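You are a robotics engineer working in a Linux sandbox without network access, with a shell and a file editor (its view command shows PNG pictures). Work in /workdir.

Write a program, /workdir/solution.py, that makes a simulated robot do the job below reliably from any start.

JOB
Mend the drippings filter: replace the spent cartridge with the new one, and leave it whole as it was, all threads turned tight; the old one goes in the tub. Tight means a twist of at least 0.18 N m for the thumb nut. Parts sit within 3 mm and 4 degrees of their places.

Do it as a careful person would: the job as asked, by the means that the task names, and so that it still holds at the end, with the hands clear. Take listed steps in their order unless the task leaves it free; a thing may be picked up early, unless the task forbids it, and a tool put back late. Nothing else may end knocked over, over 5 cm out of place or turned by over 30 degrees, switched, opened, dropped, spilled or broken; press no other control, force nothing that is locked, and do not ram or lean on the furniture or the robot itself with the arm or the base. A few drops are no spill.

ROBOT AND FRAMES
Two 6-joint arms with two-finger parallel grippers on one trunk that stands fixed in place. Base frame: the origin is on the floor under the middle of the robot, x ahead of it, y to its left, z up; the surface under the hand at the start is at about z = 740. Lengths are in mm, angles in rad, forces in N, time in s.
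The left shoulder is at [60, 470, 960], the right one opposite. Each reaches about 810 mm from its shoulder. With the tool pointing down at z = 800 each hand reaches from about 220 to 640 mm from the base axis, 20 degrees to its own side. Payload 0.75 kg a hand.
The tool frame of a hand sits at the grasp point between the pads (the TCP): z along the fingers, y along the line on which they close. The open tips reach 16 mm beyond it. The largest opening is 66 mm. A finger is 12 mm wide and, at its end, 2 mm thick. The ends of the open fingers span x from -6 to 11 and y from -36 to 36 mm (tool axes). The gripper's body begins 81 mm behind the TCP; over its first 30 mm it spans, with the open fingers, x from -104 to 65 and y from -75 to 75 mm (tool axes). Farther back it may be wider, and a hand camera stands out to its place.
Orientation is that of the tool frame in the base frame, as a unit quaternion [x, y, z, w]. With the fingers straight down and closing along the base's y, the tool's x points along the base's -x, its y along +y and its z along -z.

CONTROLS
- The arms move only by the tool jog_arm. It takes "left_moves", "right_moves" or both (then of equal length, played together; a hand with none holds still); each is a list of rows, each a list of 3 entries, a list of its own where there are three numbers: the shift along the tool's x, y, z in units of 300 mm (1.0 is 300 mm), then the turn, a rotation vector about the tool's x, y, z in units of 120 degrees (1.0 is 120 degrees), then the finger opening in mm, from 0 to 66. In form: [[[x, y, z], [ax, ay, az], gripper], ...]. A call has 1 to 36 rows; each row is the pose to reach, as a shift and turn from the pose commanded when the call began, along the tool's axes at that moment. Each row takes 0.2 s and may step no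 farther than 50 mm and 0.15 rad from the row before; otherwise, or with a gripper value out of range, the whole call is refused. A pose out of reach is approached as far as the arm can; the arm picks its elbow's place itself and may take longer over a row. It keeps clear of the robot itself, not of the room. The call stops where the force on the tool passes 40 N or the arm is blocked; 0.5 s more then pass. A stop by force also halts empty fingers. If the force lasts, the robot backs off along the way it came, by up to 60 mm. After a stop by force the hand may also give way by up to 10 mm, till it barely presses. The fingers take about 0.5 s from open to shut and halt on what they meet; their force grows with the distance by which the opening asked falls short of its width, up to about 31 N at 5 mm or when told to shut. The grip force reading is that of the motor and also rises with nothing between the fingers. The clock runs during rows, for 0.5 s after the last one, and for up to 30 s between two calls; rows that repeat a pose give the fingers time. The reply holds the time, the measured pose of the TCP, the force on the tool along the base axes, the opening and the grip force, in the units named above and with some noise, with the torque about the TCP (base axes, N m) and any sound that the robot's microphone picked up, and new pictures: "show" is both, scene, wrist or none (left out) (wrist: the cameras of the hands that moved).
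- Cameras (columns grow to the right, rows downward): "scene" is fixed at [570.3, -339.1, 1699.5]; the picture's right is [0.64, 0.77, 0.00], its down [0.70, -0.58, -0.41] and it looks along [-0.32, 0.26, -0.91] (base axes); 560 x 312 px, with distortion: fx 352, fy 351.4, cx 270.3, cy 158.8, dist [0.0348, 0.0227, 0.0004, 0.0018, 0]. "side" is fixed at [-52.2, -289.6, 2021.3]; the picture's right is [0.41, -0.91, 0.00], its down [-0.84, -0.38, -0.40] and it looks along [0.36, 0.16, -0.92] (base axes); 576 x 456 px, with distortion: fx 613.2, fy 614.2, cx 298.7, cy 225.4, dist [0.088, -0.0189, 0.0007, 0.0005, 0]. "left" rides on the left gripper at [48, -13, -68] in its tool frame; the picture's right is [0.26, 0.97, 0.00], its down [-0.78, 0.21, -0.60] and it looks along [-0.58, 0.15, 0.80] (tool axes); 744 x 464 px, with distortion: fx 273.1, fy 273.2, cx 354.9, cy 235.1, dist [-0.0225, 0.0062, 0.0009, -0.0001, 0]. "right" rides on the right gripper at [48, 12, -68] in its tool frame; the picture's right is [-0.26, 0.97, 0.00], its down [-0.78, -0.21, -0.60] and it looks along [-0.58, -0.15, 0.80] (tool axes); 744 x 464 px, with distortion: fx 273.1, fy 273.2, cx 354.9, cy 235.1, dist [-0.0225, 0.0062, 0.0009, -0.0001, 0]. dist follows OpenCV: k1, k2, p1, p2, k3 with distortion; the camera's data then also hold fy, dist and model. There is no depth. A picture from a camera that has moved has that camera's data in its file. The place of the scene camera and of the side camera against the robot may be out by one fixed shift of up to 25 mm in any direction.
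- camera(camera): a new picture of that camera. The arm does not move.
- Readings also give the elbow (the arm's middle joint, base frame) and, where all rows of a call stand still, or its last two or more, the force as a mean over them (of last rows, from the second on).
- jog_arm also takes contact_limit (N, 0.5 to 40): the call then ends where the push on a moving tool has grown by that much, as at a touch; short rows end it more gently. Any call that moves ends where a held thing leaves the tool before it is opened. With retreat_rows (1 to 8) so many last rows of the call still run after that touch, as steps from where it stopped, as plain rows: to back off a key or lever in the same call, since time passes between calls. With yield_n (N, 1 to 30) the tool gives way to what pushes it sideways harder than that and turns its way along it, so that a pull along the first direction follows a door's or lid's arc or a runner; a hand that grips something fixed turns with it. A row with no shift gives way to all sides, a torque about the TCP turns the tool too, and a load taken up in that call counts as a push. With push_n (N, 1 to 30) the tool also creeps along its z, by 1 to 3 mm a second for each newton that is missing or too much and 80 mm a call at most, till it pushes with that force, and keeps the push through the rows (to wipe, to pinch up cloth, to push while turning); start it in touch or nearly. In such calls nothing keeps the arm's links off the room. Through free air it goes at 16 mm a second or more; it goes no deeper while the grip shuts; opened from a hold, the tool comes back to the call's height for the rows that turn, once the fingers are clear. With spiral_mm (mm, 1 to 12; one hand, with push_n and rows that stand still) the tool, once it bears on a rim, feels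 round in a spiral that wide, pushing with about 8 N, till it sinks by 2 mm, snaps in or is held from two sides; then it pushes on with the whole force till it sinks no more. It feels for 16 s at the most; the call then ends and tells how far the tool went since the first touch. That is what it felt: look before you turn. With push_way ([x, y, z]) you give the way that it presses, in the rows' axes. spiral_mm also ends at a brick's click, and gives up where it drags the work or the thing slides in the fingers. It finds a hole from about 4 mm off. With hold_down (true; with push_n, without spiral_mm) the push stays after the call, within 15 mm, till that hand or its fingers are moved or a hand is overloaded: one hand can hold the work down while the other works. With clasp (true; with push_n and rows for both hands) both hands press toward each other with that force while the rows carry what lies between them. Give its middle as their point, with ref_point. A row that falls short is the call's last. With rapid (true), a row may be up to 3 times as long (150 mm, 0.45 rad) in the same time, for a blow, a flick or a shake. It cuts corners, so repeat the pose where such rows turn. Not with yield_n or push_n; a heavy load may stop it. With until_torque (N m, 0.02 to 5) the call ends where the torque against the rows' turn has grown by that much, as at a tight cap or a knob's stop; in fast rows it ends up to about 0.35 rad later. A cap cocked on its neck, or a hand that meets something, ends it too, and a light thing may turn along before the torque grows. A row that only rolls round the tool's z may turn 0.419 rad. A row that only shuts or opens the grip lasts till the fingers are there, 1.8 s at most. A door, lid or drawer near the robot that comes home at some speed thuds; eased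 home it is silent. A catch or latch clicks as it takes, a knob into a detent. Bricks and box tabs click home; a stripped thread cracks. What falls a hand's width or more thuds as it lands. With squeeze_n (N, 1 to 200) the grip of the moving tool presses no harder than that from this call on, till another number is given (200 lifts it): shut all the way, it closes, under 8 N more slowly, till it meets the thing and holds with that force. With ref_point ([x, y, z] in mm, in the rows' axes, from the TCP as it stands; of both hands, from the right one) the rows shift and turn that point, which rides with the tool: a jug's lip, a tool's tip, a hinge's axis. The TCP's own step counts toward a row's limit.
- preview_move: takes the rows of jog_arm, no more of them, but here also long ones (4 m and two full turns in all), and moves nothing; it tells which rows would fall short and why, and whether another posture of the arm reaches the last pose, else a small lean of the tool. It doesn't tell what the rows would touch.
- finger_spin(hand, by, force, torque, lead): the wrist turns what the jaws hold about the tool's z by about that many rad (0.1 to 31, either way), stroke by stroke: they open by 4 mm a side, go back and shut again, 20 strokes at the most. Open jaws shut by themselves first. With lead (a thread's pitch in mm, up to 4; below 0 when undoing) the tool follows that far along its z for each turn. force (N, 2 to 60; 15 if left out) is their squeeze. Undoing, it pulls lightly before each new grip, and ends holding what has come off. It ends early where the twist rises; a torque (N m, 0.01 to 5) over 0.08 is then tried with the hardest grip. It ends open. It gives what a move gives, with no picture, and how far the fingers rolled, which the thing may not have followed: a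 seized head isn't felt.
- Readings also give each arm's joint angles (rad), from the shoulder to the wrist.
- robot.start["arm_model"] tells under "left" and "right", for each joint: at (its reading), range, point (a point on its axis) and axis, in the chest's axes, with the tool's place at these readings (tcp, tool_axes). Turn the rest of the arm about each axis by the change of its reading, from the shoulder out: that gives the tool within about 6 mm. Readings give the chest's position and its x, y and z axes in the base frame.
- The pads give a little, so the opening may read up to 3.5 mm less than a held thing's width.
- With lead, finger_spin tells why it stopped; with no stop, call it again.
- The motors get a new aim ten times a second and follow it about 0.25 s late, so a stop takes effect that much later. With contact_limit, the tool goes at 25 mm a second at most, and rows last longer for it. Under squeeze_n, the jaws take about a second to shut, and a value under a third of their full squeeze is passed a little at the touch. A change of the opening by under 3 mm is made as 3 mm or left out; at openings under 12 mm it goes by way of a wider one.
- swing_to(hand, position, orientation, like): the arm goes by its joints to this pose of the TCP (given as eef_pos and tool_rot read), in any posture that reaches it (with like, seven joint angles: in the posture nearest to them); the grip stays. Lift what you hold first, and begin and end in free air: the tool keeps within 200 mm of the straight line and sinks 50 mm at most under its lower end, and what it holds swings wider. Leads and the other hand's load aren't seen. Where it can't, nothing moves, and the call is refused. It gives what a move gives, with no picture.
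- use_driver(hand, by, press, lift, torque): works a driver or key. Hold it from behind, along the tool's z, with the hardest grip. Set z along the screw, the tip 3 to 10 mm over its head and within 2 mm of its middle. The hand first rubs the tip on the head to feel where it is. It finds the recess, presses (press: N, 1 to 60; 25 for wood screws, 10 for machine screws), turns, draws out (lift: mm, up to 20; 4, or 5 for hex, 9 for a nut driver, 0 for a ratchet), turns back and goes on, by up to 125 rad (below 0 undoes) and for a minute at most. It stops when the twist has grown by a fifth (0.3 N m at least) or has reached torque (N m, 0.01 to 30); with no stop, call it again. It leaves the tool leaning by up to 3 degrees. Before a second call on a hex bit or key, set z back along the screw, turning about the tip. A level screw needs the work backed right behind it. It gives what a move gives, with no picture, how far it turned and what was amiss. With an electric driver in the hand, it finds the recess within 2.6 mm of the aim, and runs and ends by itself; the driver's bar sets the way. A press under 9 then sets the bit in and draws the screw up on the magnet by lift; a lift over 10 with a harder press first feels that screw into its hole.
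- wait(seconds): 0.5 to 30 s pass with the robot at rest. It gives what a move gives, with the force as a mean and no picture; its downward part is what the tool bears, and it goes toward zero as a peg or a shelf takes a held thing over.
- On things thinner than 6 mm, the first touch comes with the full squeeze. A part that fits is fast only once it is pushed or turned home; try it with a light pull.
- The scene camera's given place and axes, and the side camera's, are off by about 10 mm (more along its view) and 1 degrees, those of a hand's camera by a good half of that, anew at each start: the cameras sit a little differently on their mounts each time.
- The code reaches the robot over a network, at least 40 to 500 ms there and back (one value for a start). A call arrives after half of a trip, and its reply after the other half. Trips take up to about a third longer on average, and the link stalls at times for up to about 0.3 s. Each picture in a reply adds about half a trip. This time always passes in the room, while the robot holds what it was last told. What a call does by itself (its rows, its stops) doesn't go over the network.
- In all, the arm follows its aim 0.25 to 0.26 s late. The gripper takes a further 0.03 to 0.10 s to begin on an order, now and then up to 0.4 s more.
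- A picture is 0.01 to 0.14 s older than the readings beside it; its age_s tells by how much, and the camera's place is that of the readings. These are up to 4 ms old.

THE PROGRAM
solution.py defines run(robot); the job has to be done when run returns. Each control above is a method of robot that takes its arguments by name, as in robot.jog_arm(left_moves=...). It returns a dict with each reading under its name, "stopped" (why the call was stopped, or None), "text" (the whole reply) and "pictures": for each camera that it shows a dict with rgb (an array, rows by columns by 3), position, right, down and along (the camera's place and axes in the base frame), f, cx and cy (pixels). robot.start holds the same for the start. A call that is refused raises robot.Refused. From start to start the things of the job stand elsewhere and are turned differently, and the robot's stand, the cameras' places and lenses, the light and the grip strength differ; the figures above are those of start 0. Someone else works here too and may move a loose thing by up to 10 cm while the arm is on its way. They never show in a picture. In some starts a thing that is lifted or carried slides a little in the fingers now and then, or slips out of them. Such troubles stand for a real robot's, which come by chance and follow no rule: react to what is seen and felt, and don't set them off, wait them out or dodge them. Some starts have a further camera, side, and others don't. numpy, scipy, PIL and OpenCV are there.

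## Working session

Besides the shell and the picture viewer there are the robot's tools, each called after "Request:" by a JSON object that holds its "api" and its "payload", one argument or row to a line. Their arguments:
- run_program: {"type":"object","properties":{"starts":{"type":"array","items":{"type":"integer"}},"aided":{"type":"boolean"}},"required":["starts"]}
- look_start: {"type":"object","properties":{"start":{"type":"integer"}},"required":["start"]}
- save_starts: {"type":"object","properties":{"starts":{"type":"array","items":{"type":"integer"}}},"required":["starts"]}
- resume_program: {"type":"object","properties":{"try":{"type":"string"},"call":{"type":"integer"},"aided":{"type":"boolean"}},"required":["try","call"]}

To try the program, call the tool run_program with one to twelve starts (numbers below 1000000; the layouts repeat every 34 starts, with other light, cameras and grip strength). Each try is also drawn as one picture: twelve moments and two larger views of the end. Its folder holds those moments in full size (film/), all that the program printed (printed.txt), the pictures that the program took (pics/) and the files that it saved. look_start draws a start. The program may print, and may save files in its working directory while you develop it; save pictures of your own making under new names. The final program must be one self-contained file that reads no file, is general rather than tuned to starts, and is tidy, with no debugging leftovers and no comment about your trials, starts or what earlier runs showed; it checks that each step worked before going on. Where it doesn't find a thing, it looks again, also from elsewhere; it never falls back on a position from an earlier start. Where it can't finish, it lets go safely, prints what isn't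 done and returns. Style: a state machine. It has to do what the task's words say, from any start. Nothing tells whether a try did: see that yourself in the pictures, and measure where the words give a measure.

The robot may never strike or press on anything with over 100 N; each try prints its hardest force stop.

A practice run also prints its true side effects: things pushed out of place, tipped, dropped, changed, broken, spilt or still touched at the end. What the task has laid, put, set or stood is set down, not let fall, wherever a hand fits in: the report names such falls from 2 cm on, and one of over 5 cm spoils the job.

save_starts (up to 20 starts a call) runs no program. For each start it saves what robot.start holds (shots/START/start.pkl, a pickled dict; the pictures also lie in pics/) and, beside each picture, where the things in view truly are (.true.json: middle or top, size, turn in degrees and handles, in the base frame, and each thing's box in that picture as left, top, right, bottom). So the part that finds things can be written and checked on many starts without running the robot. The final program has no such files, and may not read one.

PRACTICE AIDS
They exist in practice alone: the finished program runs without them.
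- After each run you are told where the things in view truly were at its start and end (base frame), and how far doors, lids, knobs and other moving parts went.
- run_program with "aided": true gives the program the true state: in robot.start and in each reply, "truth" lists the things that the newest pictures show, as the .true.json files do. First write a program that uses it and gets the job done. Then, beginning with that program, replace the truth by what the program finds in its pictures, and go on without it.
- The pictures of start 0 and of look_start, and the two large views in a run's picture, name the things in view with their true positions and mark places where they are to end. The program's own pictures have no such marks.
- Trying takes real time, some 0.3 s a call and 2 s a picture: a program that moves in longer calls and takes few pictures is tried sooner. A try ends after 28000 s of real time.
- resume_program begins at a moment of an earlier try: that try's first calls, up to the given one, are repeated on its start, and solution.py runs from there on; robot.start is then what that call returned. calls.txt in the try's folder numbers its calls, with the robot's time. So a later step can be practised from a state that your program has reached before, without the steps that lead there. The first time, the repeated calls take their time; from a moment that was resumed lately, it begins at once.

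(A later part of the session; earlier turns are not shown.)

```bash
cd /workdir && cat src/10_vision.py
```

```text
import itertools
import math
from dataclasses import dataclass, replace
from enum import Enum, auto

import cv2
import numpy as np
from scipy.optimize import least_squares
from scipy.spatial.transform import Rotation

UP = np.array([0.0, 0.0, 1.0])


# ------------------------------------------------------------------ geometry

def unit(v):
    v = np.asarray(v, float)
    return v / np.linalg.norm(v, axis=-1, keepdims=True)


def turn(vector):
    """Rotation matrix of a rotation vector."""
    return Rotation.from_rotvec(vector).as_matrix()


def turn_of(matrix):
    """Rotation vector of a rotation matrix."""
    return Rotation.from_matrix(matrix).as_rotvec()


def swing(a, b):
    """The least rotation that takes direction a to direction b."""
    axis = np.cross(a, b)
    size = np.linalg.norm(axis)
    return turn(axis / size * math.atan2(size, np.dot(a, b))) if size > 1e-9 else np.eye(3)


def degrees_between(a, b):
    return math.degrees(math.atan2(np.linalg.norm(np.cross(a, b)), np.dot(a, b)))


def across(axis):
    """Two unit vectors square to an axis and to each other."""
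    u = unit(np.cross(axis, [1.0, 0, 0] if abs(axis[0]) < 0.8 else [0, 1.0, 0]))
    return u, np.cross(axis, u)


@dataclass
class Frame:
    """A position and axes (as columns)."""
    p: np.ndarray
    R: np.ndarray

    def __matmul__(self, other):
        if isinstance(other, Axis):
            return Axis(self.p + self.R @ other.p, self.R @ other.a)
        return Frame(self.p + self.R @ other.p, self.R @ other.R)

    def inverse(self):
        return Frame(-self.R.T @ self.p, self.R.T)

    def shifted(self, by):
        return Frame(self.p + np.asarray(by, float), self.R)


@dataclass
class Axis:
    """Where a round part is: the middle of its foot and its upward direction."""
    p: np.ndarray
    a: np.ndarray

    def at(self, height):
        return self.p + height * self.a

    def raised(self, height):
        return Axis(self.at(height), self.a)


def ring(place, radius, count):
    u, v = across(place.a)
    angle = np.linspace(0, 2 * np.pi, count, endpoint=False)[:, None]
    return place.p + radius * (np.cos(angle) * u + np.sin(angle) * v)


# ------------------------------------------------------------------ pictures

class View:
    """A picture with its lens, taken from a given frame (columns: right, down, along)."""

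    def __init__(self, picture, frame=None):
        self.rgb = np.ascontiguousarray(picture["rgb"])
        self.height, self.width = self.rgb.shape[:2]
        self.focal = np.array([picture["f"], picture.get("fy", picture["f"])], float)
        self.centre = np.array([picture["cx"], picture["cy"]], float)
        self.dist = np.array(picture.get("dist", np.zeros(5)), float)
        if frame is None:
            axes = np.array([picture["right"], picture["down"], picture["along"]], float).T
            frame = Frame(np.array(picture["position"], float), turn(turn_of(axes)))
        self.frame = frame
        self.hidden = np.zeros((self.height, self.width), np.uint8)
        light = np.percentile(self.rgb, 80)
        self.tone = np.sqrt(cv2.GaussianBlur(self.rgb.astype(np.float32), (0, 0), 0.7) / light + 0.04)
        self.tone = self.tone.astype(np.float32)
        self._slopes = {}

    def project(self, points):
        q = (np.asarray(points, float) - self.frame.p) @ self.frame.R
        depth = np.maximum(q[..., 2], 1.0)
        x, y = np.clip(q[..., 0] / depth, -3, 3), np.clip(q[..., 1] / depth, -3, 3)
        k1, k2, p1, p2, k3 = self.dist
        s = x * x + y * y
        gain = 1 + s * (k1 + s * (k2 + s * k3))
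        return np.stack([x * gain + 2 * p1 * x * y + p2 * (s + 2 * x * x),
                         y * gain + 2 * p2 * x * y + p1 * (s + 2 * y * y)], -1) * self.focal + self.centre

    def rays(self, pixels):
        lens = np.array([[self.focal[0], 0, self.centre[0]], [0, self.focal[1], self.centre[1]], [0, 0, 1]])
        flat = cv2.undistortPoints(np.asarray(pixels, float).reshape(-1, 1, 2), lens, self.dist).reshape(-1, 2)
        return unit(np.c_[flat, np.ones(len(flat))] @ self.frame.R.T)

    def on_level(self, pixels, z):
        rays = self.rays(pixels)
        return self.frame.p + rays * ((z - self.frame.p[2]) / np.minimum(rays[:, 2:], -1e-3))

    def shows(self, pixels, margin=3):
        u, v = np.round(pixels[..., 0]).astype(int), np.round(pixels[..., 1]).astype(int)
        inside = (u >= margin) & (u < self.width - margin) & (v >= margin) & (v < self.height - margin)
        return inside & (self.hidden[np.clip(v, 0, self.height - 1), np.clip(u, 0, self.width - 1)] == 0)

    def faces(self, points, farthest=650):
        """Which points lie before the camera, near enough to be made out."""
        way = points - self.frame.p
        distance = np.linalg.norm(way, axis=-1)
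        return (way @ self.frame.R[:, 2] > 0.5 * distance) & (distance < farthest)

    def covers(self, points, farthest=650, others=()):
        """Which points the picture shows; others are shapes and places of what may hide them."""
        seen = self.faces(points, farthest) & self.shows(self.project(points))
        for shape, place in others:
            seen &= ~shape.covers(place, points.reshape(-1, 3), self.frame.p, 2.0).reshape(seen.shape)
        return seen

    def tint(self, neutral=50):
        """How much bluer (above 0) or yellower (below 0) each pixel is than a percentile of the bright ones."""
        rgb = cv2.GaussianBlur(self.rgb.astype(np.float32), (0, 0), 1.5) + 6
        blue, bright = np.log(rgb[..., 2] / rgb[..., 0]), rgb.sum(2)
        return blue - np.percentile(blue[bright >= np.median(bright)], neutral)

    def hide(self, corners, grow=5):
        """Marks the outline of a convex body as not showing the scene."""
        outline = cv2.convexHull(np.round(self.project(corners)).astype(np.int32))
        cv2.fillConvexPoly(self.hidden, outline, 1)
        cv2.polylines(self.hidden, [outline], True, 1, grow)

    @staticmethod
    def sample(image, pixels):
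        flat = pixels.reshape(-1, 2).astype(np.float32)
        count = len(flat)
        flat = np.resize(flat, ((count // 1000 + 1) * 1000, 2)).reshape(-1, 1000, 2)
        found = cv2.remap(image, flat, None, cv2.INTER_LINEAR, borderMode=cv2.BORDER_REPLICATE)
        return found.reshape((-1,) + image.shape[2:])[:count].reshape(pixels.shape[:-1] + image.shape[2:])

    def slopes(self, blur):
        """Structure tensor of the colour slopes: xx, xy, yy."""
        if blur not in self._slopes:
            gx = cv2.Sobel(self.tone, cv2.CV_32F, 1, 0, scale=0.125)
            gy = cv2.Sobel(self.tone, cv2.CV_32F, 0, 1, scale=0.125)
            tensor = np.dstack([(gx * gx).mean(2), (gx * gy).mean(2), (gy * gy).mean(2)])
            size = tensor[..., 0] + tensor[..., 2]
            tensor = tensor / (size + EDGE_SLOPE ** 2)[..., None]
            tensor[self.hidden > 0] = 0
            self._slopes[blur] = cv2.GaussianBlur(tensor, (0, 0), blur) if blur else tensor
        return self._slopes[blur]

    def edge_score(self, pixels, normals, blur):
        """How much of an edge square to each normal lies at each pixel, from -1 to 1."""
        t = self.sample(self.slopes(blur), pixels)
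        nx, ny = normals[..., 0], normals[..., 1]
        return (t[..., 0] - t[..., 2]) * (nx * nx - ny * ny) + 4 * t[..., 1] * nx * ny

    def find_edges(self, pixels, normals, reach, brighter=False):
        """Offset and slope of the likeliest edge along each normal."""
        steps = np.arange(-reach - 1, reach + 1.01, 0.5)
        profile = self.sample(self.tone, pixels[:, None] + normals[:, None] * steps[:, None])
        change = profile[:, 2:] - profile[:, :-2]
        slope = change.mean(2) if brighter else np.sqrt((change ** 2).mean(2))
        low, mid, high = slope[:, :-2], slope[:, 1:-1], slope[:, 2:]
        steps = steps[2:-2]
        merit = (mid >= low) * (mid > high) * np.sqrt(np.maximum(mid, 0)) * np.exp(-0.5 * (steps / reach * 1.3) ** 2)
        best = (np.arange(len(pixels)), merit.argmax(1))
        shift = 0.25 * (low[best] - high[best]) / np.minimum(low[best] - 2 * mid[best] + high[best], -1e-6)
        return steps[best[1]] + np.clip(shift, -0.5, 0.5), mid[best] * (merit[best] > 0)

    def normals(self, points, tangents):
        pixels = self.project(points)
        along = unit(self.project(points + 0.1 * tangents) - pixels + 1e-9)
        return pixels, np.stack([-along[..., 1], along[..., 0]], -1)


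EDGE_SLOPE = 0.015

# ------------------------------------------------- the fingers in a hand's camera

TIP = 15.8  # how far the fingertips reach beyond the TCP

# Straight outline edges of the finger on the tool's +y side (y counts from its pad).
FINGER_EDGES = (((14.31, 13.9, -12), (9.08, 2.69, 14), 20),
                ((7.5, 0, 15.62), (1.0, -0.1, 15.41), 10),
                ((-2.22, 0.25, 12), (-13.89, 3.5, -20), 20),
                ((-13.89, 3.5, -20), (-22.99, 6.01, -45), 12))
FINGER_BODIES = (np.array([(9, 0, TIP), (-1, 0, TIP), (9, 2.2, TIP), (20, 5.5, -40), (20, 25, -40),
                           (-26, 6, -55), (-26, 25, -55)], float),
                 np.array([(x, y, z) for y in (5.5, 25) for x, z in
                           ((20, -40), (26, -44), (30, -51), (29, -58), (23, -64), (22, -70), (-26, -55))], float))


def finger_points(points, gap, side):
    return (points + [0, gap / 2, 0]) * [1, side, 1]


def finger_outline(gap):
    """Points of both fingers' outlines with tangents that leave the finger on one side."""
    points, tangents = [], []
    for side in (-1, 1):
        for start, end, count in FINGER_EDGES:
            points.append(finger_points(np.linspace(start, end, count), gap, side))
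            tangents.append(np.tile(unit(np.subtract(end, start)) * [side, 1, side], (count, 1)))
    return np.vstack(points), np.vstack(tangents)


def find_mount(nominal, shots):
    """The camera's true frame on its gripper, from pictures of the fingers at known openings."""
    views = [(View(picture, nominal), finger_outline(gap)) for picture, gap in shots]

    def mount(v):
        return Frame(nominal.p + v[:3], turn(np.radians(v[3:])) @ nominal.R)

    view, (points, tangents) = views[0]
    grey = cv2.GaussianBlur(view.tone.mean(2), (0, 0), 2)
    grid = np.mgrid[-15:15.1:1.5, -15:15.1:1.5, -15:15.1:1.5].reshape(3, -1).T
    pixels, normals = view.normals(points[::2] - grid[:, None], tangents[::2])
    contrast = view.sample(grey, pixels + 3 * normals) - view.sample(grey, pixels - 3 * normals)
    v = np.r_[grid[np.clip(contrast, 0, 0.25).sum(1).argmax()], 0, 0, 0]
    for reach in (8, 5, 3, 2, 2):
        found = []
        for view, (points, tangents) in views:
            view.frame = mount(v)
            pixels, normals = view.normals(points, tangents)
            offset, slope = view.find_edges(pixels, normals, reach, brighter=True)
            good = (slope > 0.02) & view.shows(pixels)
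            found.append((view, points[good], (pixels + normals * offset[:, None])[good], normals[good]))

        def misses(v):
            out = []
            for view, points, edges, normals in found:
                view.frame = mount(v)
                out.append(((view.project(points) - edges) * normals).sum(1) / 0.4)
            return np.concatenate(out + [v / [6, 6, 6, 0.5, 0.5, 0.5]])

        v = least_squares(misses, v, loss="cauchy", f_scale=reach / 2).x
    return mount(v), np.sum(np.abs(misses(v)[:-6]) < 2) / sum(len(outline[0]) for _, outline in views)


# ------------------------------------------------------------------ round parts

@dataclass(frozen=True)
class Shape:
    """A turned part. Edges: (radius, height); walls: (radius, foot, top); solids: (bore, radius, foot, top)."""
    edges: tuple
    walls: tuple = ()
    solids: tuple = ()

    def raised(self, by):
        return Shape(tuple((r, z + by) for r, z in self.edges),
                     tuple((r, a + by, b + by) for r, a, b in self.walls),
                     tuple((i, r, a + by, b + by) for i, r, a, b in self.solids))

    def bulk(self):
        """The shape as something that only hides what lies behind it."""
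        return Shape((), (), self.solids)

    def __add__(self, other):
        return Shape(self.edges + other.edges, self.walls + other.walls, self.solids + other.solids)

    def covers(self, place, points, eye, grow=0.0):
        """Which points this shape hides from an eye."""
        start, way = points - place.p, eye - points
        z0, dz = start @ place.a, way @ place.a
        dz = np.where(np.abs(dz) < 1e-6, 1e-6, dz)
        flat0, flat = start - z0[:, None] * place.a, way - dz[:, None] * place.a
        nearest = -(flat0 * flat).sum(1) / ((flat * flat).sum(1) + 1e-9)
        covered = np.zeros(len(points), bool)
        for bore, radius, foot, top in self.solids:
            ends = np.array([(foot - grow - z0) / dz, (top + grow - z0) / dz])
            first, last = np.maximum(ends.min(0), 0), np.minimum(ends.max(0), 1)
            r_first, r_last, r_least = (np.linalg.norm(flat0 + t[:, None] * flat, axis=1)
                                        for t in (first, last, np.clip(nearest, first, last)))
            covered |= (first < last) & (r_least < radius + grow) & (np.maximum(r_first, r_last) > bore - grow)
        return covered

    def outline(self, place, view, others=(), spacing=4.0):
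        """Points and tangents of the edges that a view shows."""
        u, v = across(place.a)
        to_eye = view.frame.p - place.p
        step = spacing * np.linalg.norm(view.frame.p - place.at(self.edges[0][1])) / view.focal[0]
        points, tangents = [], []
        for radius, z in self.edges:
            angle = np.linspace(0, 2 * np.pi, int(np.clip(2 * np.pi * radius / step, 20, 160)), endpoint=False)
            cos, sin = np.cos(angle)[:, None], np.sin(angle)[:, None]
            points.append(place.at(z) + radius * (cos * u + sin * v))
            tangents.append(cos * v - sin * u)
        flat = to_eye - (to_eye @ place.a) * place.a
        distance = np.linalg.norm(flat)
        for radius, foot, top in self.walls:
            if distance > 1.1 * radius:
                cos = radius / distance
                slant = distance / np.linalg.norm(to_eye - foot * place.a)
                heights = np.linspace(foot, top, int(np.clip((top - foot) * slant / step, 2, 40)) + 2)[1:-1]
                for side in (-1, 1):
                    out = cos * unit(flat) + side * math.sqrt(1 - cos * cos) * np.cross(place.a, unit(flat))
                    points.append(place.p + radius * out + heights[:, None] * place.a)
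                    tangents.append(np.tile(place.a, (len(heights), 1)))
        points, tangents = np.vstack(points), np.vstack(tangents)
        seen = ~self.covers(place, points, view.frame.p, -0.3) & ((points - view.frame.p) @ view.frame.R[:, 2] > 15)
        for shape, other in others:
            seen &= ~shape.covers(other, points, view.frame.p, 1.0)
        return points[seen], tangents[seen]


@dataclass
class Fit:
    place: Axis
    share: float
    count: int

    @property
    def good(self):
        """Enough for a thing that is expected there."""
        return self.share > 0.33 and self.count >= 25

    @property
    def sure(self):
        """Enough for a thing that might be anywhere."""
        return self.share > 0.45 and self.count >= 25


def refine(shape, place, views, expected, loose, tilt, others=(), reaches=(5, 3, 2, 1.5)):
    """Pulls a part's place onto the edges. It is expected within loose mm and tilt degrees of a place."""
    pivot = shape.edges[0][1]
    firm = np.r_[np.ones(3) / loose, np.ones(2) / math.radians(tilt)]
    for reach in reaches:
        u, v = across(place.a)
        middle = place.at(pivot)
        rows, misses, weights, count = [], [], [], 0
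        for view in views:
            points, tangents = shape.outline(place, view, others)
            pixels, normals = view.normals(points, tangents)
            seen = view.shows(pixels)
            if seen.sum() < 4:
                continue
            points, pixels, normals = points[seen], pixels[seen], normals[seen]
            offset, slope = view.find_edges(pixels, normals, reach)
            moves = list(np.eye(3)) + [np.cross(u, points - middle), np.cross(v, points - middle)]
            rows.append(np.array([((view.project(points + 1e-3 * m) - pixels) * normals).sum(1) * 1e3 for m in moves]).T)
            misses.append(offset)
            aligned = view.edge_score(pixels + normals * offset[:, None], normals, 0.8) > 0.08
            weights.append(slope ** 2 / (slope ** 2 + EDGE_SLOPE ** 2) * aligned)
            count += len(points)
        if count < 8:
            return Fit(place, 0.0, 0)
        rows, misses, weights = np.vstack(rows), np.concatenate(misses), np.concatenate(weights)
        lean = np.cross(place.a, expected.a)
        pull = np.r_[expected.at(pivot) - middle, lean @ u, lean @ v]
        step = np.zeros(5)
        for scale in (reach, reach / 2, reach / 3, reach / 3):
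            trust = weights / (1 + ((misses - rows @ step) / scale) ** 2) ** 2
            normal = rows.T @ (rows * trust[:, None]) + np.diag(firm ** 2)
            step = np.linalg.solve(normal, rows.T @ (trust * misses) + firm ** 2 * pull)
        axis = turn(step[3] * u + step[4] * v) @ place.a
        place = Axis(middle + step[:3] - pivot * axis, axis)
    agreeing = weights / (1 + ((misses - rows @ step) / 0.8) ** 4)
    return Fit(place, float(agreeing.mean()), count)


def locate(shape, expected, view, within, tilt, others=(), tries=5):
    """Searches a view for a part that lies within so many mm (level, up) of the expected place."""
    within = np.broadcast_to(np.asarray(within, float), 2)
    pivot = expected.at(shape.edges[0][1])
    pixel = np.linalg.norm(pivot - view.frame.p) / view.focal[0]
    step = max(2.0 * pixel, within[0] / 16)
    level = np.arange(-math.floor(within[0] / step), math.floor(within[0] / step) + 1) * step
    lifts = np.linspace(-within[1], within[1], 2 * min(round(within[1] / step / 1.5), 5) + 1) * (within[1] > step)
    u, v = across(expected.a)
    grid = np.array([a * u + b * v + c * expected.a for a in level for b in level for c in lifts
                     if math.hypot(a, b) <= within[0] + step / 2])
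    points, tangents = shape.outline(expected, view, others)
    if len(points) < 8:
        return Fit(expected, 0.0, 0)
    pick = slice(None, None, max(1, len(points) // 140))
    _, normals = view.normals(points[pick], tangents[pick])
    pixels = view.project(points[pick] + grid[:, None])
    seen = view.shows(pixels)
    score = (view.edge_score(pixels, normals, round(0.6 * step / pixel, 1)) * seen).sum(1) / (seen.sum(1) + 0.3 * seen.shape[1])
    fits = []
    for _ in range(tries):
        best = score.argmax()
        if score[best] < 0:
            break
        guess = Axis(expected.p + grid[best], expected.a)
        fits.append(refine(shape, guess, [view], expected, np.r_[within[0], within[0], within[1]], tilt, others,
                           (max(5, 1.5 * step / pixel), 4, 3, 2, 1.5)))
        score[np.linalg.norm(grid - grid[best], axis=1) < 2.6 * step] = -1
    most = max([fit.count for fit in fits] + [1])
    return max(fits, key=lambda fit: fit.share * min(1, fit.count / most / 0.7), default=Fit(expected, 0.0, 0))


def scan(shape, view, level, others=(), tries=5):
    """The likeliest places, in all that a view shows, of a part that stands on a level."""
    widest = max(shape.edges)[0]
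    radius, height = max((edge for edge in shape.edges if edge[0] > 0.85 * widest), key=lambda edge: edge[1])
    grid = level_grid(level + height).reshape(-1, 3)
    grid = grid[view.faces(grid)]
    if not len(grid):
        return []
    angle = np.linspace(0, 2 * np.pi, 24, endpoint=False)
    out = np.c_[np.cos(angle), np.sin(angle), 0 * angle]
    pixels, normals = view.normals(grid[:, None] + radius * out, np.cross(UP, out))
    blur = round(max(1.5, 1.8 * view.focal[0] / (view.frame.p[2] - level - height + 60)), 1)
    score = (view.edge_score(pixels, normals, blur) * view.shows(pixels)).mean(1)
    fits = []
    for _ in range(tries):
        guess = Axis(grid[score.argmax()] - height * UP, UP)
        fits.append(locate(shape, guess, view, (7, 4), 1.5, others, tries=2))
        score[np.linalg.norm(grid - guess.at(height), axis=1) < 15] = -1
    return fits


def level_grid(z):
    """Points over the whole working area at a height, CELL mm apart."""
    x, y = np.mgrid[120:720:CELL, -600:600:CELL]
    return np.dstack([x, y, np.full(x.shape, z)])


CELL = 4.0
```

```bash
cd /workdir && cat src/20_arm.py
```

```text
# ------------------------------------------------------------------ the arms

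def pointing(yaw, lean=0.0):
    """Tool axes with the fingers down, their tips leant toward yaw and the camera behind (degrees)."""
    return turn(np.multiply.outer(np.radians(yaw), UP)) @ turn([0, -math.radians(lean), 0]) @ np.diag([-1.0, 1.0, -1.0])


def between(a, b, step, degrees):
    """Frames on the straight way from a to b, with b as the last."""
    rotation = turn_of(a.R.T @ b.R)
    count = max(1, math.ceil(max(np.linalg.norm(b.p - a.p) / step, math.degrees(np.linalg.norm(rotation)) / degrees)))
    return [Frame(a.p + (b.p - a.p) * k / count, a.R @ turn(rotation * k / count)) for k in range(1, count + 1)]


def beyond(excess, scale):
    """A cost that sets in where a limit is passed."""
    return (np.maximum(excess, 0) / scale) ** 2


class Chain:
    """The six joints of an arm: waist, shoulder, elbow, forearm roll, wrist pitch, wrist roll."""

    def __init__(self, model, chest):
        self.used = [j for j, axis in enumerate(model["axis"]) if any(axis)]
        self.at = np.array(model["at"])[self.used]
        self.range = np.array(model["range"])[self.used]
        self.points = np.array(model["point"])[self.used] @ chest.R.T + chest.p
        self.axes = unit(np.array(model["axis"])[self.used]) @ chest.R.T
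        self.tool = chest @ Frame(np.array(model["tcp"]), turn(turn_of(np.array(model["tool_axes"]).T)))
        self.shoulder = self.points[1]
        upper = self.points[2] - self.shoulder
        self.upper, self.fore = np.linalg.norm(upper), np.linalg.norm(self.points[4] - self.points[2])
        self.hand = np.linalg.norm(self.tool.p - self.points[4])
        self.lowest = math.atan2(upper[2], np.cross(self.axes[1], UP) @ upper) + self.at[1] - self.range[1, 1]

    def links(self, q):
        """The tool's frame, and each joint's point and axis."""
        frame, points, axes = Frame(np.zeros(3), np.eye(3)), [], []
        for point, axis, R in zip(self.points, self.axes, turn(self.axes * (q - self.at)[:, None])):
            points.append(frame.p + frame.R @ point)
            axes.append(frame.R @ axis)
            frame = frame @ Frame(point - R @ point, R)
        return frame @ self.tool, np.array(points), np.array(axes)

    def forward(self, q):
        return self.links(q)[0]

    def jacobian(self, q, point=None):
        """Shift of a point that rides with the tool (the TCP if left out) and the tool's turn, per joint."""
        tool, points, axes = self.links(q)
        return np.vstack([np.cross(axes, (tool.p if point is None else point) - points).T, axes.T])

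    def weight(self, q):
        """Torque of the links' weight on each joint."""
        tool, points, axes = self.links(q)
        masses = ((2, points[1:3].mean(0), 0.8), (3, points[[2, 4]].mean(0), 0.7), (5, tool.p - 120 * tool.R[:, 2], 0.9))
        return sum(-9.81e-3 * mass * np.cross(axes, middle - points)[:, 2] * (np.arange(6) < carriers)
                   for carriers, middle, mass in masses)

    def inverse(self, goal, q):
        q = np.array(q, float)
        for _ in range(40):
            tool, points, axes = self.links(q)
            miss = np.r_[goal.p - tool.p, 200 * turn_of(goal.R @ tool.R.T)]
            if np.abs(miss).max() < 0.01:
                break
            J = np.vstack([np.cross(axes, tool.p - points).T, 200 * axes.T])
            step = np.linalg.solve(J.T @ J + 4 * np.eye(6), J.T @ miss)
            q += step * min(1, 0.3 / np.abs(step).max())
            q[2] = max(q[2], STRAIGHT_ELBOW)
        return q

    def stretch(self, tool):
        """Distance from the shoulder to the wrist."""
        return np.linalg.norm(tool.p - self.hand * tool.R[..., 2] - self.shoulder, axis=-1)

    def spare(self, tool):
        """How many degrees the shoulder has left to its limit, and the wrist to being straight."""
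        reach = tool.p - self.hand * tool.R[..., 2] - self.shoulder
        stretch, out = np.linalg.norm(reach, axis=-1), unit(reach * [1, 1, 0])
        rise = np.arcsin(reach[..., 2] / stretch)
        bend = np.arccos(np.clip(stretch / (self.upper + self.fore), 0, 1))
        dip = np.arctan2(-tool.R[..., 2, 2], (tool.R[..., 2] * out).sum(-1))
        return np.degrees(rise + bend - self.lowest), np.degrees(rise - bend + dip)

    def strain(self, tool):
        """How awkward tool frames are: infinite where the elbow, the shoulder or the wrist would be at its end."""
        stretch, (shoulder, wrist) = self.stretch(tool), self.spare(tool)
        cost = beyond(stretch - 540, 30) + beyond(stretch - FULL_STRETCH, 2)
        cost += beyond(10 - shoulder, 5) + beyond(35 - wrist, 10)
        return np.where((stretch > FULL_STRETCH + 16) | (shoulder < 3.5) | (wrist < 18), np.inf, cost)


STRAIGHT_ELBOW = 0.27
EASY_STRETCH, FULL_STRETCH = 590, 600.5
JOINT_STEP = np.array([0.08, 0.06, 0.08, 0.12, 0.12, 0.14])
JOINT_STILL = np.radians([0.03, 0.06, 0.06, 0.1, 0.08, 0.15])
JOINT_SCATTER = np.radians([0.13, 0.25, 0.35, 0.15, 0.25, 0.2])
JOINT_GIVE = np.radians([0.3, 0.19, 0.25, 1.2, 1.0, 5.0])
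NOMINAL_MOUNT = {"left": Frame(np.array([47.6, -12.5, -67.8]), turn(turn_of(np.array(
                     [[0.2565, 0.9665, 0], [-0.7755, 0.2058, -0.597], [-0.577, 0.1531, 0.8022]]).T))),
                 "right": Frame(np.array([47.6, 12.5, -67.8]), turn(turn_of(np.array(
                     [[-0.2565, 0.9665, 0], [-0.7755, -0.2058, -0.597], [-0.577, -0.1531, 0.8022]]).T)))}


class Link:
    """The robot and its newest readings."""

    def __init__(self, robot):
        self.robot, self.state = robot, dict(robot.start)

    def call(self, control, **arguments):
        reply = getattr(self.robot, control)(**arguments)
        self.state.update(reply)
        return reply


class Arm:
    """One arm, moved in true base coordinates: it allows for its joints' reading errors, sag and friction."""

    def __init__(self, link, name):
        self.link, self.name = link, name
        self.side = 1 if name == "left" else -1
        axes = turn(turn_of(np.array(link.state["chest axes"]).T))
        self.chain = Chain(link.state["arm_model"][name], Frame(np.array(link.state["chest position"], float), axes))
        self.mount = NOMINAL_MOUNT[name]
        self.errors = np.zeros(6)
        self.opening = 66.0
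        self.undo = -np.sign(self.chain.axes[5] @ self.chain.tool.R[:, 2])
        self.rest = Frame(np.array([240, 380 * self.side, 1090.0]), pointing(-15 * self.side))
        self.friction = np.zeros((2, 6))
        self.owed = np.zeros(6)  # the last small turn of the joints that stuck
        self.doubt = np.diag(np.r_[np.zeros(6), [0.002] * 6, [0.001] * 6] ** 2)
        self.find_aim()

    # readings

    def reading(self, what):
        return self.link.state[f"{self.name}_{what}"]

    @property
    def q(self):
        """The joints' readings, sharpened by the finer reading of the tool's position."""
        q = np.array(self.reading("joint angles"))[self.chain.used]
        J = np.vstack([self.chain.jacobian(q)[:3] / 0.1, np.eye(6) / 0.0006])
        miss = np.r_[(self.reading("eef_pos") - self.chain.forward(q).p) / 0.1, np.zeros(6)]
        return q + np.linalg.lstsq(J, miss, rcond=None)[0]

    @property
    def gap(self):
        return self.reading("finger_gap")

    @property
    def push(self):
        """The upward force on the tool, with the joints' friction in it."""
        return self.reading("wrist_force")[2]

    @property
    def tool(self):
        return self.true_tool(self.q, self.errors)

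    def true_tool(self, q, errors):
        return self.chain.forward(q + errors + self.bend(q))

    def joints_for(self, tool, seed):
        q = self.chain.inverse(tool, seed + self.errors)
        return q - self.errors - self.bend(q)

    def bend(self, q):
        """How far the hand's weight bends the wrist beyond its readings."""
        return self.chain.weight(q) * [0, 0, 0, 0.017, 0.017, 0]

    def azimuth(self, point):
        way = point - self.chain.shoulder
        return np.degrees(np.arctan2(way[..., 1], way[..., 0]))

    def eased(self, tool):
        """A frame in free air brought into easy reach, by leaning the fingers in or out or else by drawing back."""
        out = unit((tool.p - self.chain.shoulder) * [1, 1, 0])
        outward = turn(np.cross(out, UP) * 0.02)
        for _ in range(90):
            too_far, too_straight = self.chain.stretch(tool) > EASY_STRETCH, self.chain.spare(tool)[1] < 20
            if too_far and (too_straight or tool.R[:, 2] @ out > 0.55):
                tool = tool.shifted(-5 * out)
            elif too_far or too_straight:
                tool = Frame(tool.p, (outward if too_far else outward.T) @ tool.R)
            else:
                break
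        return tool

    def reachable(self, tool, tip=np.zeros(3)):
        """A frame leant outward about a point that rides with the tool, by as little as brings it within reach."""
        pivot = tool.p + tool.R @ tip
        lean = max(0, self.chain.stretch(tool) - FULL_STRETCH) / self.chain.hand
        R = turn(np.cross(unit((pivot - self.chain.shoulder) * [1, 1, 0]), UP) * lean)
        return Frame(pivot + R @ (tool.p - pivot), R @ tool.R)

    # seeing

    def picture(self):
        return self.send([self.aim], show="wrist")["pictures"][self.name]

    def view_of(self, picture):
        tool = self.tool
        view = View(picture, tool @ self.mount)
        for side in (-1, 1):
            for body in FINGER_BODIES:
                view.hide(finger_points(body, self.gap, side) @ tool.R.T + tool.p)
        return view

    def look(self):
        return self.view_of(self.picture())

    def facing(self, point, yaw, lean, far):
        """The tool frame from which the camera sees a point between the fingers, far mm off."""
        R = pointing(yaw, lean)
        return Frame(point - unit(R @ [-48, 0, 85]) * far - R @ self.mount.p, R)

    def lookout(self, point, yaw, lean, far):
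        """A frame in easy reach that faces a point, from farther off if need be; yaw counts from the arm's way."""
        while far < 420:
            frame = self.facing(point, self.azimuth(point) + yaw, lean, far)
            if self.chain.stretch(frame) < EASY_STRETCH:
                return frame
            yaw, lean, far = 0.9 * yaw, min(lean + 3, 25), far + 10
        return None

    def overviews(self):
        """High frames that between them show this arm's half of the table."""
        return [Frame(np.array([290, 200 * self.side, 1110.0]), pointing(-yaw * self.side, 25)) for yaw in (45, 15, 75)]

    # the aim: the joint angles that the motors have been told, which the robot doesn't report

    def dead_band(self, q):
        """How far each joint's aim leads it when it turns down, and when it turns up."""
        weight = self.chain.weight(q)
        middle = -weight * np.radians([0, 0.19, 0.105, 0.8, 0.5, 0]) + self.friction[0]
        half = np.radians([0.14, 0.51 + 0.09 * abs(weight[1]), 0.44, 0.05, 0.22, 0.16]) + self.friction[1]
        return np.array([middle - half, middle + half])

    def lead(self, q, way):
        low, high = self.dead_band(q)
        return (low + high) / 2 + way * (high - low) / 2

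    def find_aim(self):
        """Guesses the aim anew, after the robot has set it by itself."""
        q = self.q
        self.aim = q + self.lead(q, 0)
        spread = self.chain.jacobian(q, self.chain.shoulder) * (self.lead(q, 1) - self.lead(q, 0) + 0.003)
        self.doubt[:6], self.doubt[:, :6] = 0, 0
        self.doubt[:6, :6] = spread @ spread.T

    def learn_aim(self, way):
        """A Kalman step on the aim and the dead bands, from where the joints that turned came to rest."""
        q, moved = self.q, way != 0
        to_joints = np.linalg.inv(self.chain.jacobian(self.aim, self.chain.shoulder))
        H = np.hstack([-to_joints, np.eye(6), np.diag(way)])[moved]
        self.doubt += np.diag(np.r_[[0.05] * 3, [1e-4] * 3, [3e-4] * 6, [1e-4] * 6] ** 2)
        spread = H @ self.doubt @ H.T + np.diag(JOINT_SCATTER[moved] ** 2)
        limit = 2.5 * np.sqrt(np.diag(spread))
        gain = self.doubt @ H.T @ np.linalg.inv(spread)
        change = gain @ np.clip((self.aim - q - self.lead(q, way))[moved], -limit, limit)
        self.doubt -= gain @ H @ self.doubt
        self.aim = self.aim + to_joints @ change[:6]
        self.friction += change[6:].reshape(2, 6)

    # moving

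    def jog(self, steps, **options):
        rows = [[(step.p / 300).tolist(), (turned / math.radians(120)).tolist(), float(self.opening)]
                for step, turned in steps]
        return self.link.call("jog_arm", **{f"{self.name}_moves": rows}, **options)

    def send(self, aims, **options):
        """Takes the joints' aims through a list of values."""
        start, frames = self.chain.forward(self.aim), []
        for aim in aims:
            frames += between(frames[-1] if frames else start, self.chain.forward(aim), 48, 8.3)
        steps = [start.inverse() @ frame for frame in frames]
        turns = [turn_of(step.R) for step in steps]
        if len(aims) > 1 and (len(frames) > 36 or np.linalg.norm(turns, axis=1).max() > 2.8):
            reply = self.send(aims[:len(aims) // 2], **options)
            return reply if reply["stopped"] else self.send(aims[len(aims) // 2:], **options)
        reply = self.jog(zip(steps, turns), **options)
        self.aim = np.array(aims[-1])
        if reply["stopped"] or "out of reach" in reply["text"]:
            self.find_aim()
        return reply

    def follow(self, frames, free=True):
        """Takes the tool through frames, with each joint's aim leading it across its dead band."""
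        q = last = first = self.q
        lead, way, aims, self.owed = self.aim - q, np.zeros(6), [], np.zeros(6)
        for frame in frames:
            q = self.joints_for(frame, q)
            moved = np.abs(q - last) > JOINT_STILL
            way = np.where(moved, np.sign(q - last), way)
            last = np.where(moved, q, last)
            aims.append(last + np.where(way == 0, lead, self.lead(q, way)))
            aims[-1][2] = max(aims[-1][2], STRAIGHT_ELBOW)
        reply = self.send(aims)
        if free and not reply["stopped"]:
            self.learn_aim(way * (np.abs(self.q - first) > 0.004))
        return reply

    def go(self, *goals, step=35.0, free=True):
        """Straight from frame to frame, gently at both ends; False if the robot stopped on the way."""
        fine, effort, q = [], [], self.q
        for goal in goals:
            fine += between(fine[-1] if fine else self.tool, goal, step / 4, 1.7)
        for frame in fine:
            last, q = q, self.joints_for(frame, q)
            effort.append(max(1 / 4, np.abs((q - last) / JOINT_STEP).max()))
        effort = np.cumsum(effort)
        count = math.ceil(effort[-1]) + (effort[-1] > 1)
        speed = np.minimum(1, np.minimum(np.arange(count) + 1, count - np.arange(count)) / 2)
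        picks = np.searchsorted(effort, np.cumsum(speed) / speed.sum() * effort[-1] - 1e-9)
        return not self.follow([fine[k] for k in picks], free)["stopped"]

    def miss(self, goal, tip):
        """From a point that rides with the tool to where it would be with the tool at a goal."""
        tool = self.tool
        return goal.p + goal.R @ tip - tool.p - tool.R @ tip

    def nudge(self, goal, tip, loose_z=1.5):
        """A small move by the few joints that serve best, as each joint that turns adds its scatter."""
        q, tool = self.q, self.tool
        weight = 1 / np.r_[0.3, 0.3, loose_z, np.radians([0.6, 0.6, 3])]
        J = self.chain.jacobian(q + self.errors, tool.p + tool.R @ tip) * weight[:, None]
        want = np.r_[self.miss(goal, tip), turn_of(goal.R @ tool.R.T)] * weight
        choices = []
        for moving in itertools.product((0, 1), repeat=6):
            step = np.linalg.lstsq(J * moving, want, rcond=None)[0] * moving
            choices.append((np.sum((J @ step - want) ** 2) + np.sum((0.5 * J * JOINT_SCATTER * moving) ** 2), step))
        step = min(choices[1:], key=lambda choice: choice[0])[1]
        step += self.owed * (step * self.owed > 0)
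        if not self.turn_joints(step)["stopped"]:
            turned = np.abs(self.q - q)
            self.owed = np.clip(step, -0.006, 0.006) * (turned < 0.3 * np.abs(step))
            self.learn_aim(np.sign(step) * (turned > 0.002))

    def turn_joints(self, step):
        q = self.q
        aim = q + step + self.lead(q, np.sign(step))
        aim[2] = max(aim[2], STRAIGHT_ELBOW)
        return self.send([aim])

    def arc(self, tip):
        """How a point that rides with the tool moves as the shoulder alone turns."""
        tool = self.tool
        return self.chain.jacobian(self.q + self.errors, tool.p + tool.R @ tip)[:3, 1]

    def dip(self, depth, tip):
        """Lowers a point on the tool by the shoulder alone, so that it doesn't scatter sideways."""
        self.turn_joints(np.eye(6)[1] * -depth / self.arc(tip)[2])

    def settle(self, goal, within, tip=np.zeros(3), height=1.5, tries=6):
        """Nudges the tool till a point on it is within so many mm of its goal, level and in height."""
        for attempt in range(tries + 1):
            off = self.miss(goal, tip)
            leans = degrees_between(self.tool.R[:, 2], goal.R[:, 2])
            if math.hypot(*off[:2]) < within and abs(off[2]) < height and leans < 1.4:
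                return True
            if attempt == 0 and leans >= 1.4:
                self.go(goal)
            elif attempt < tries:
                self.nudge(goal, tip, 0.3 * height / within)
        return False

    def press(self, q, newtons):
        """Holds the joints about q and bears down on what the tool touches."""
        torque = self.chain.jacobian(q)[2] * -newtons / 1000
        aim = q + JOINT_GIVE * torque + self.lead(q, np.sign(torque) * (np.abs(torque) > 0.3))
        aim[5] = self.aim[5]
        return self.send([(aim + self.aim) / 2, aim])

    def relax(self):
        """Takes the strain out of the arm, so that nothing springs when the fingers open."""
        q = self.q
        return self.send([np.r_[(q + self.lead(q, 0))[:5], self.aim[5]]])

    @property
    def rolled(self):
        """The last joint's aim, counted the way that undoes a screw under the fingers."""
        return self.undo * self.aim[5]

    def roll(self, to, step=0.41, pause=0, **options):
        """Turns the last joint alone, and then stands still for so many rows."""
        by = to - self.rolled
        count = max(1, math.ceil(abs(by) / step))
        still = Frame(np.zeros(3), np.eye(3))
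        reply = self.jog([(still, -UP * by * min(1, k / count)) for k in range(1, count + pause + 1)], **options)
        self.aim = np.r_[self.aim[:5], self.undo * to]
        if reply["stopped"]:
            self.find_aim()
        return reply

    def grip(self, opening, squeeze=200):
        self.opening = opening
        self.send([self.aim] * 2, squeeze_n=squeeze)
        return self.gap
```

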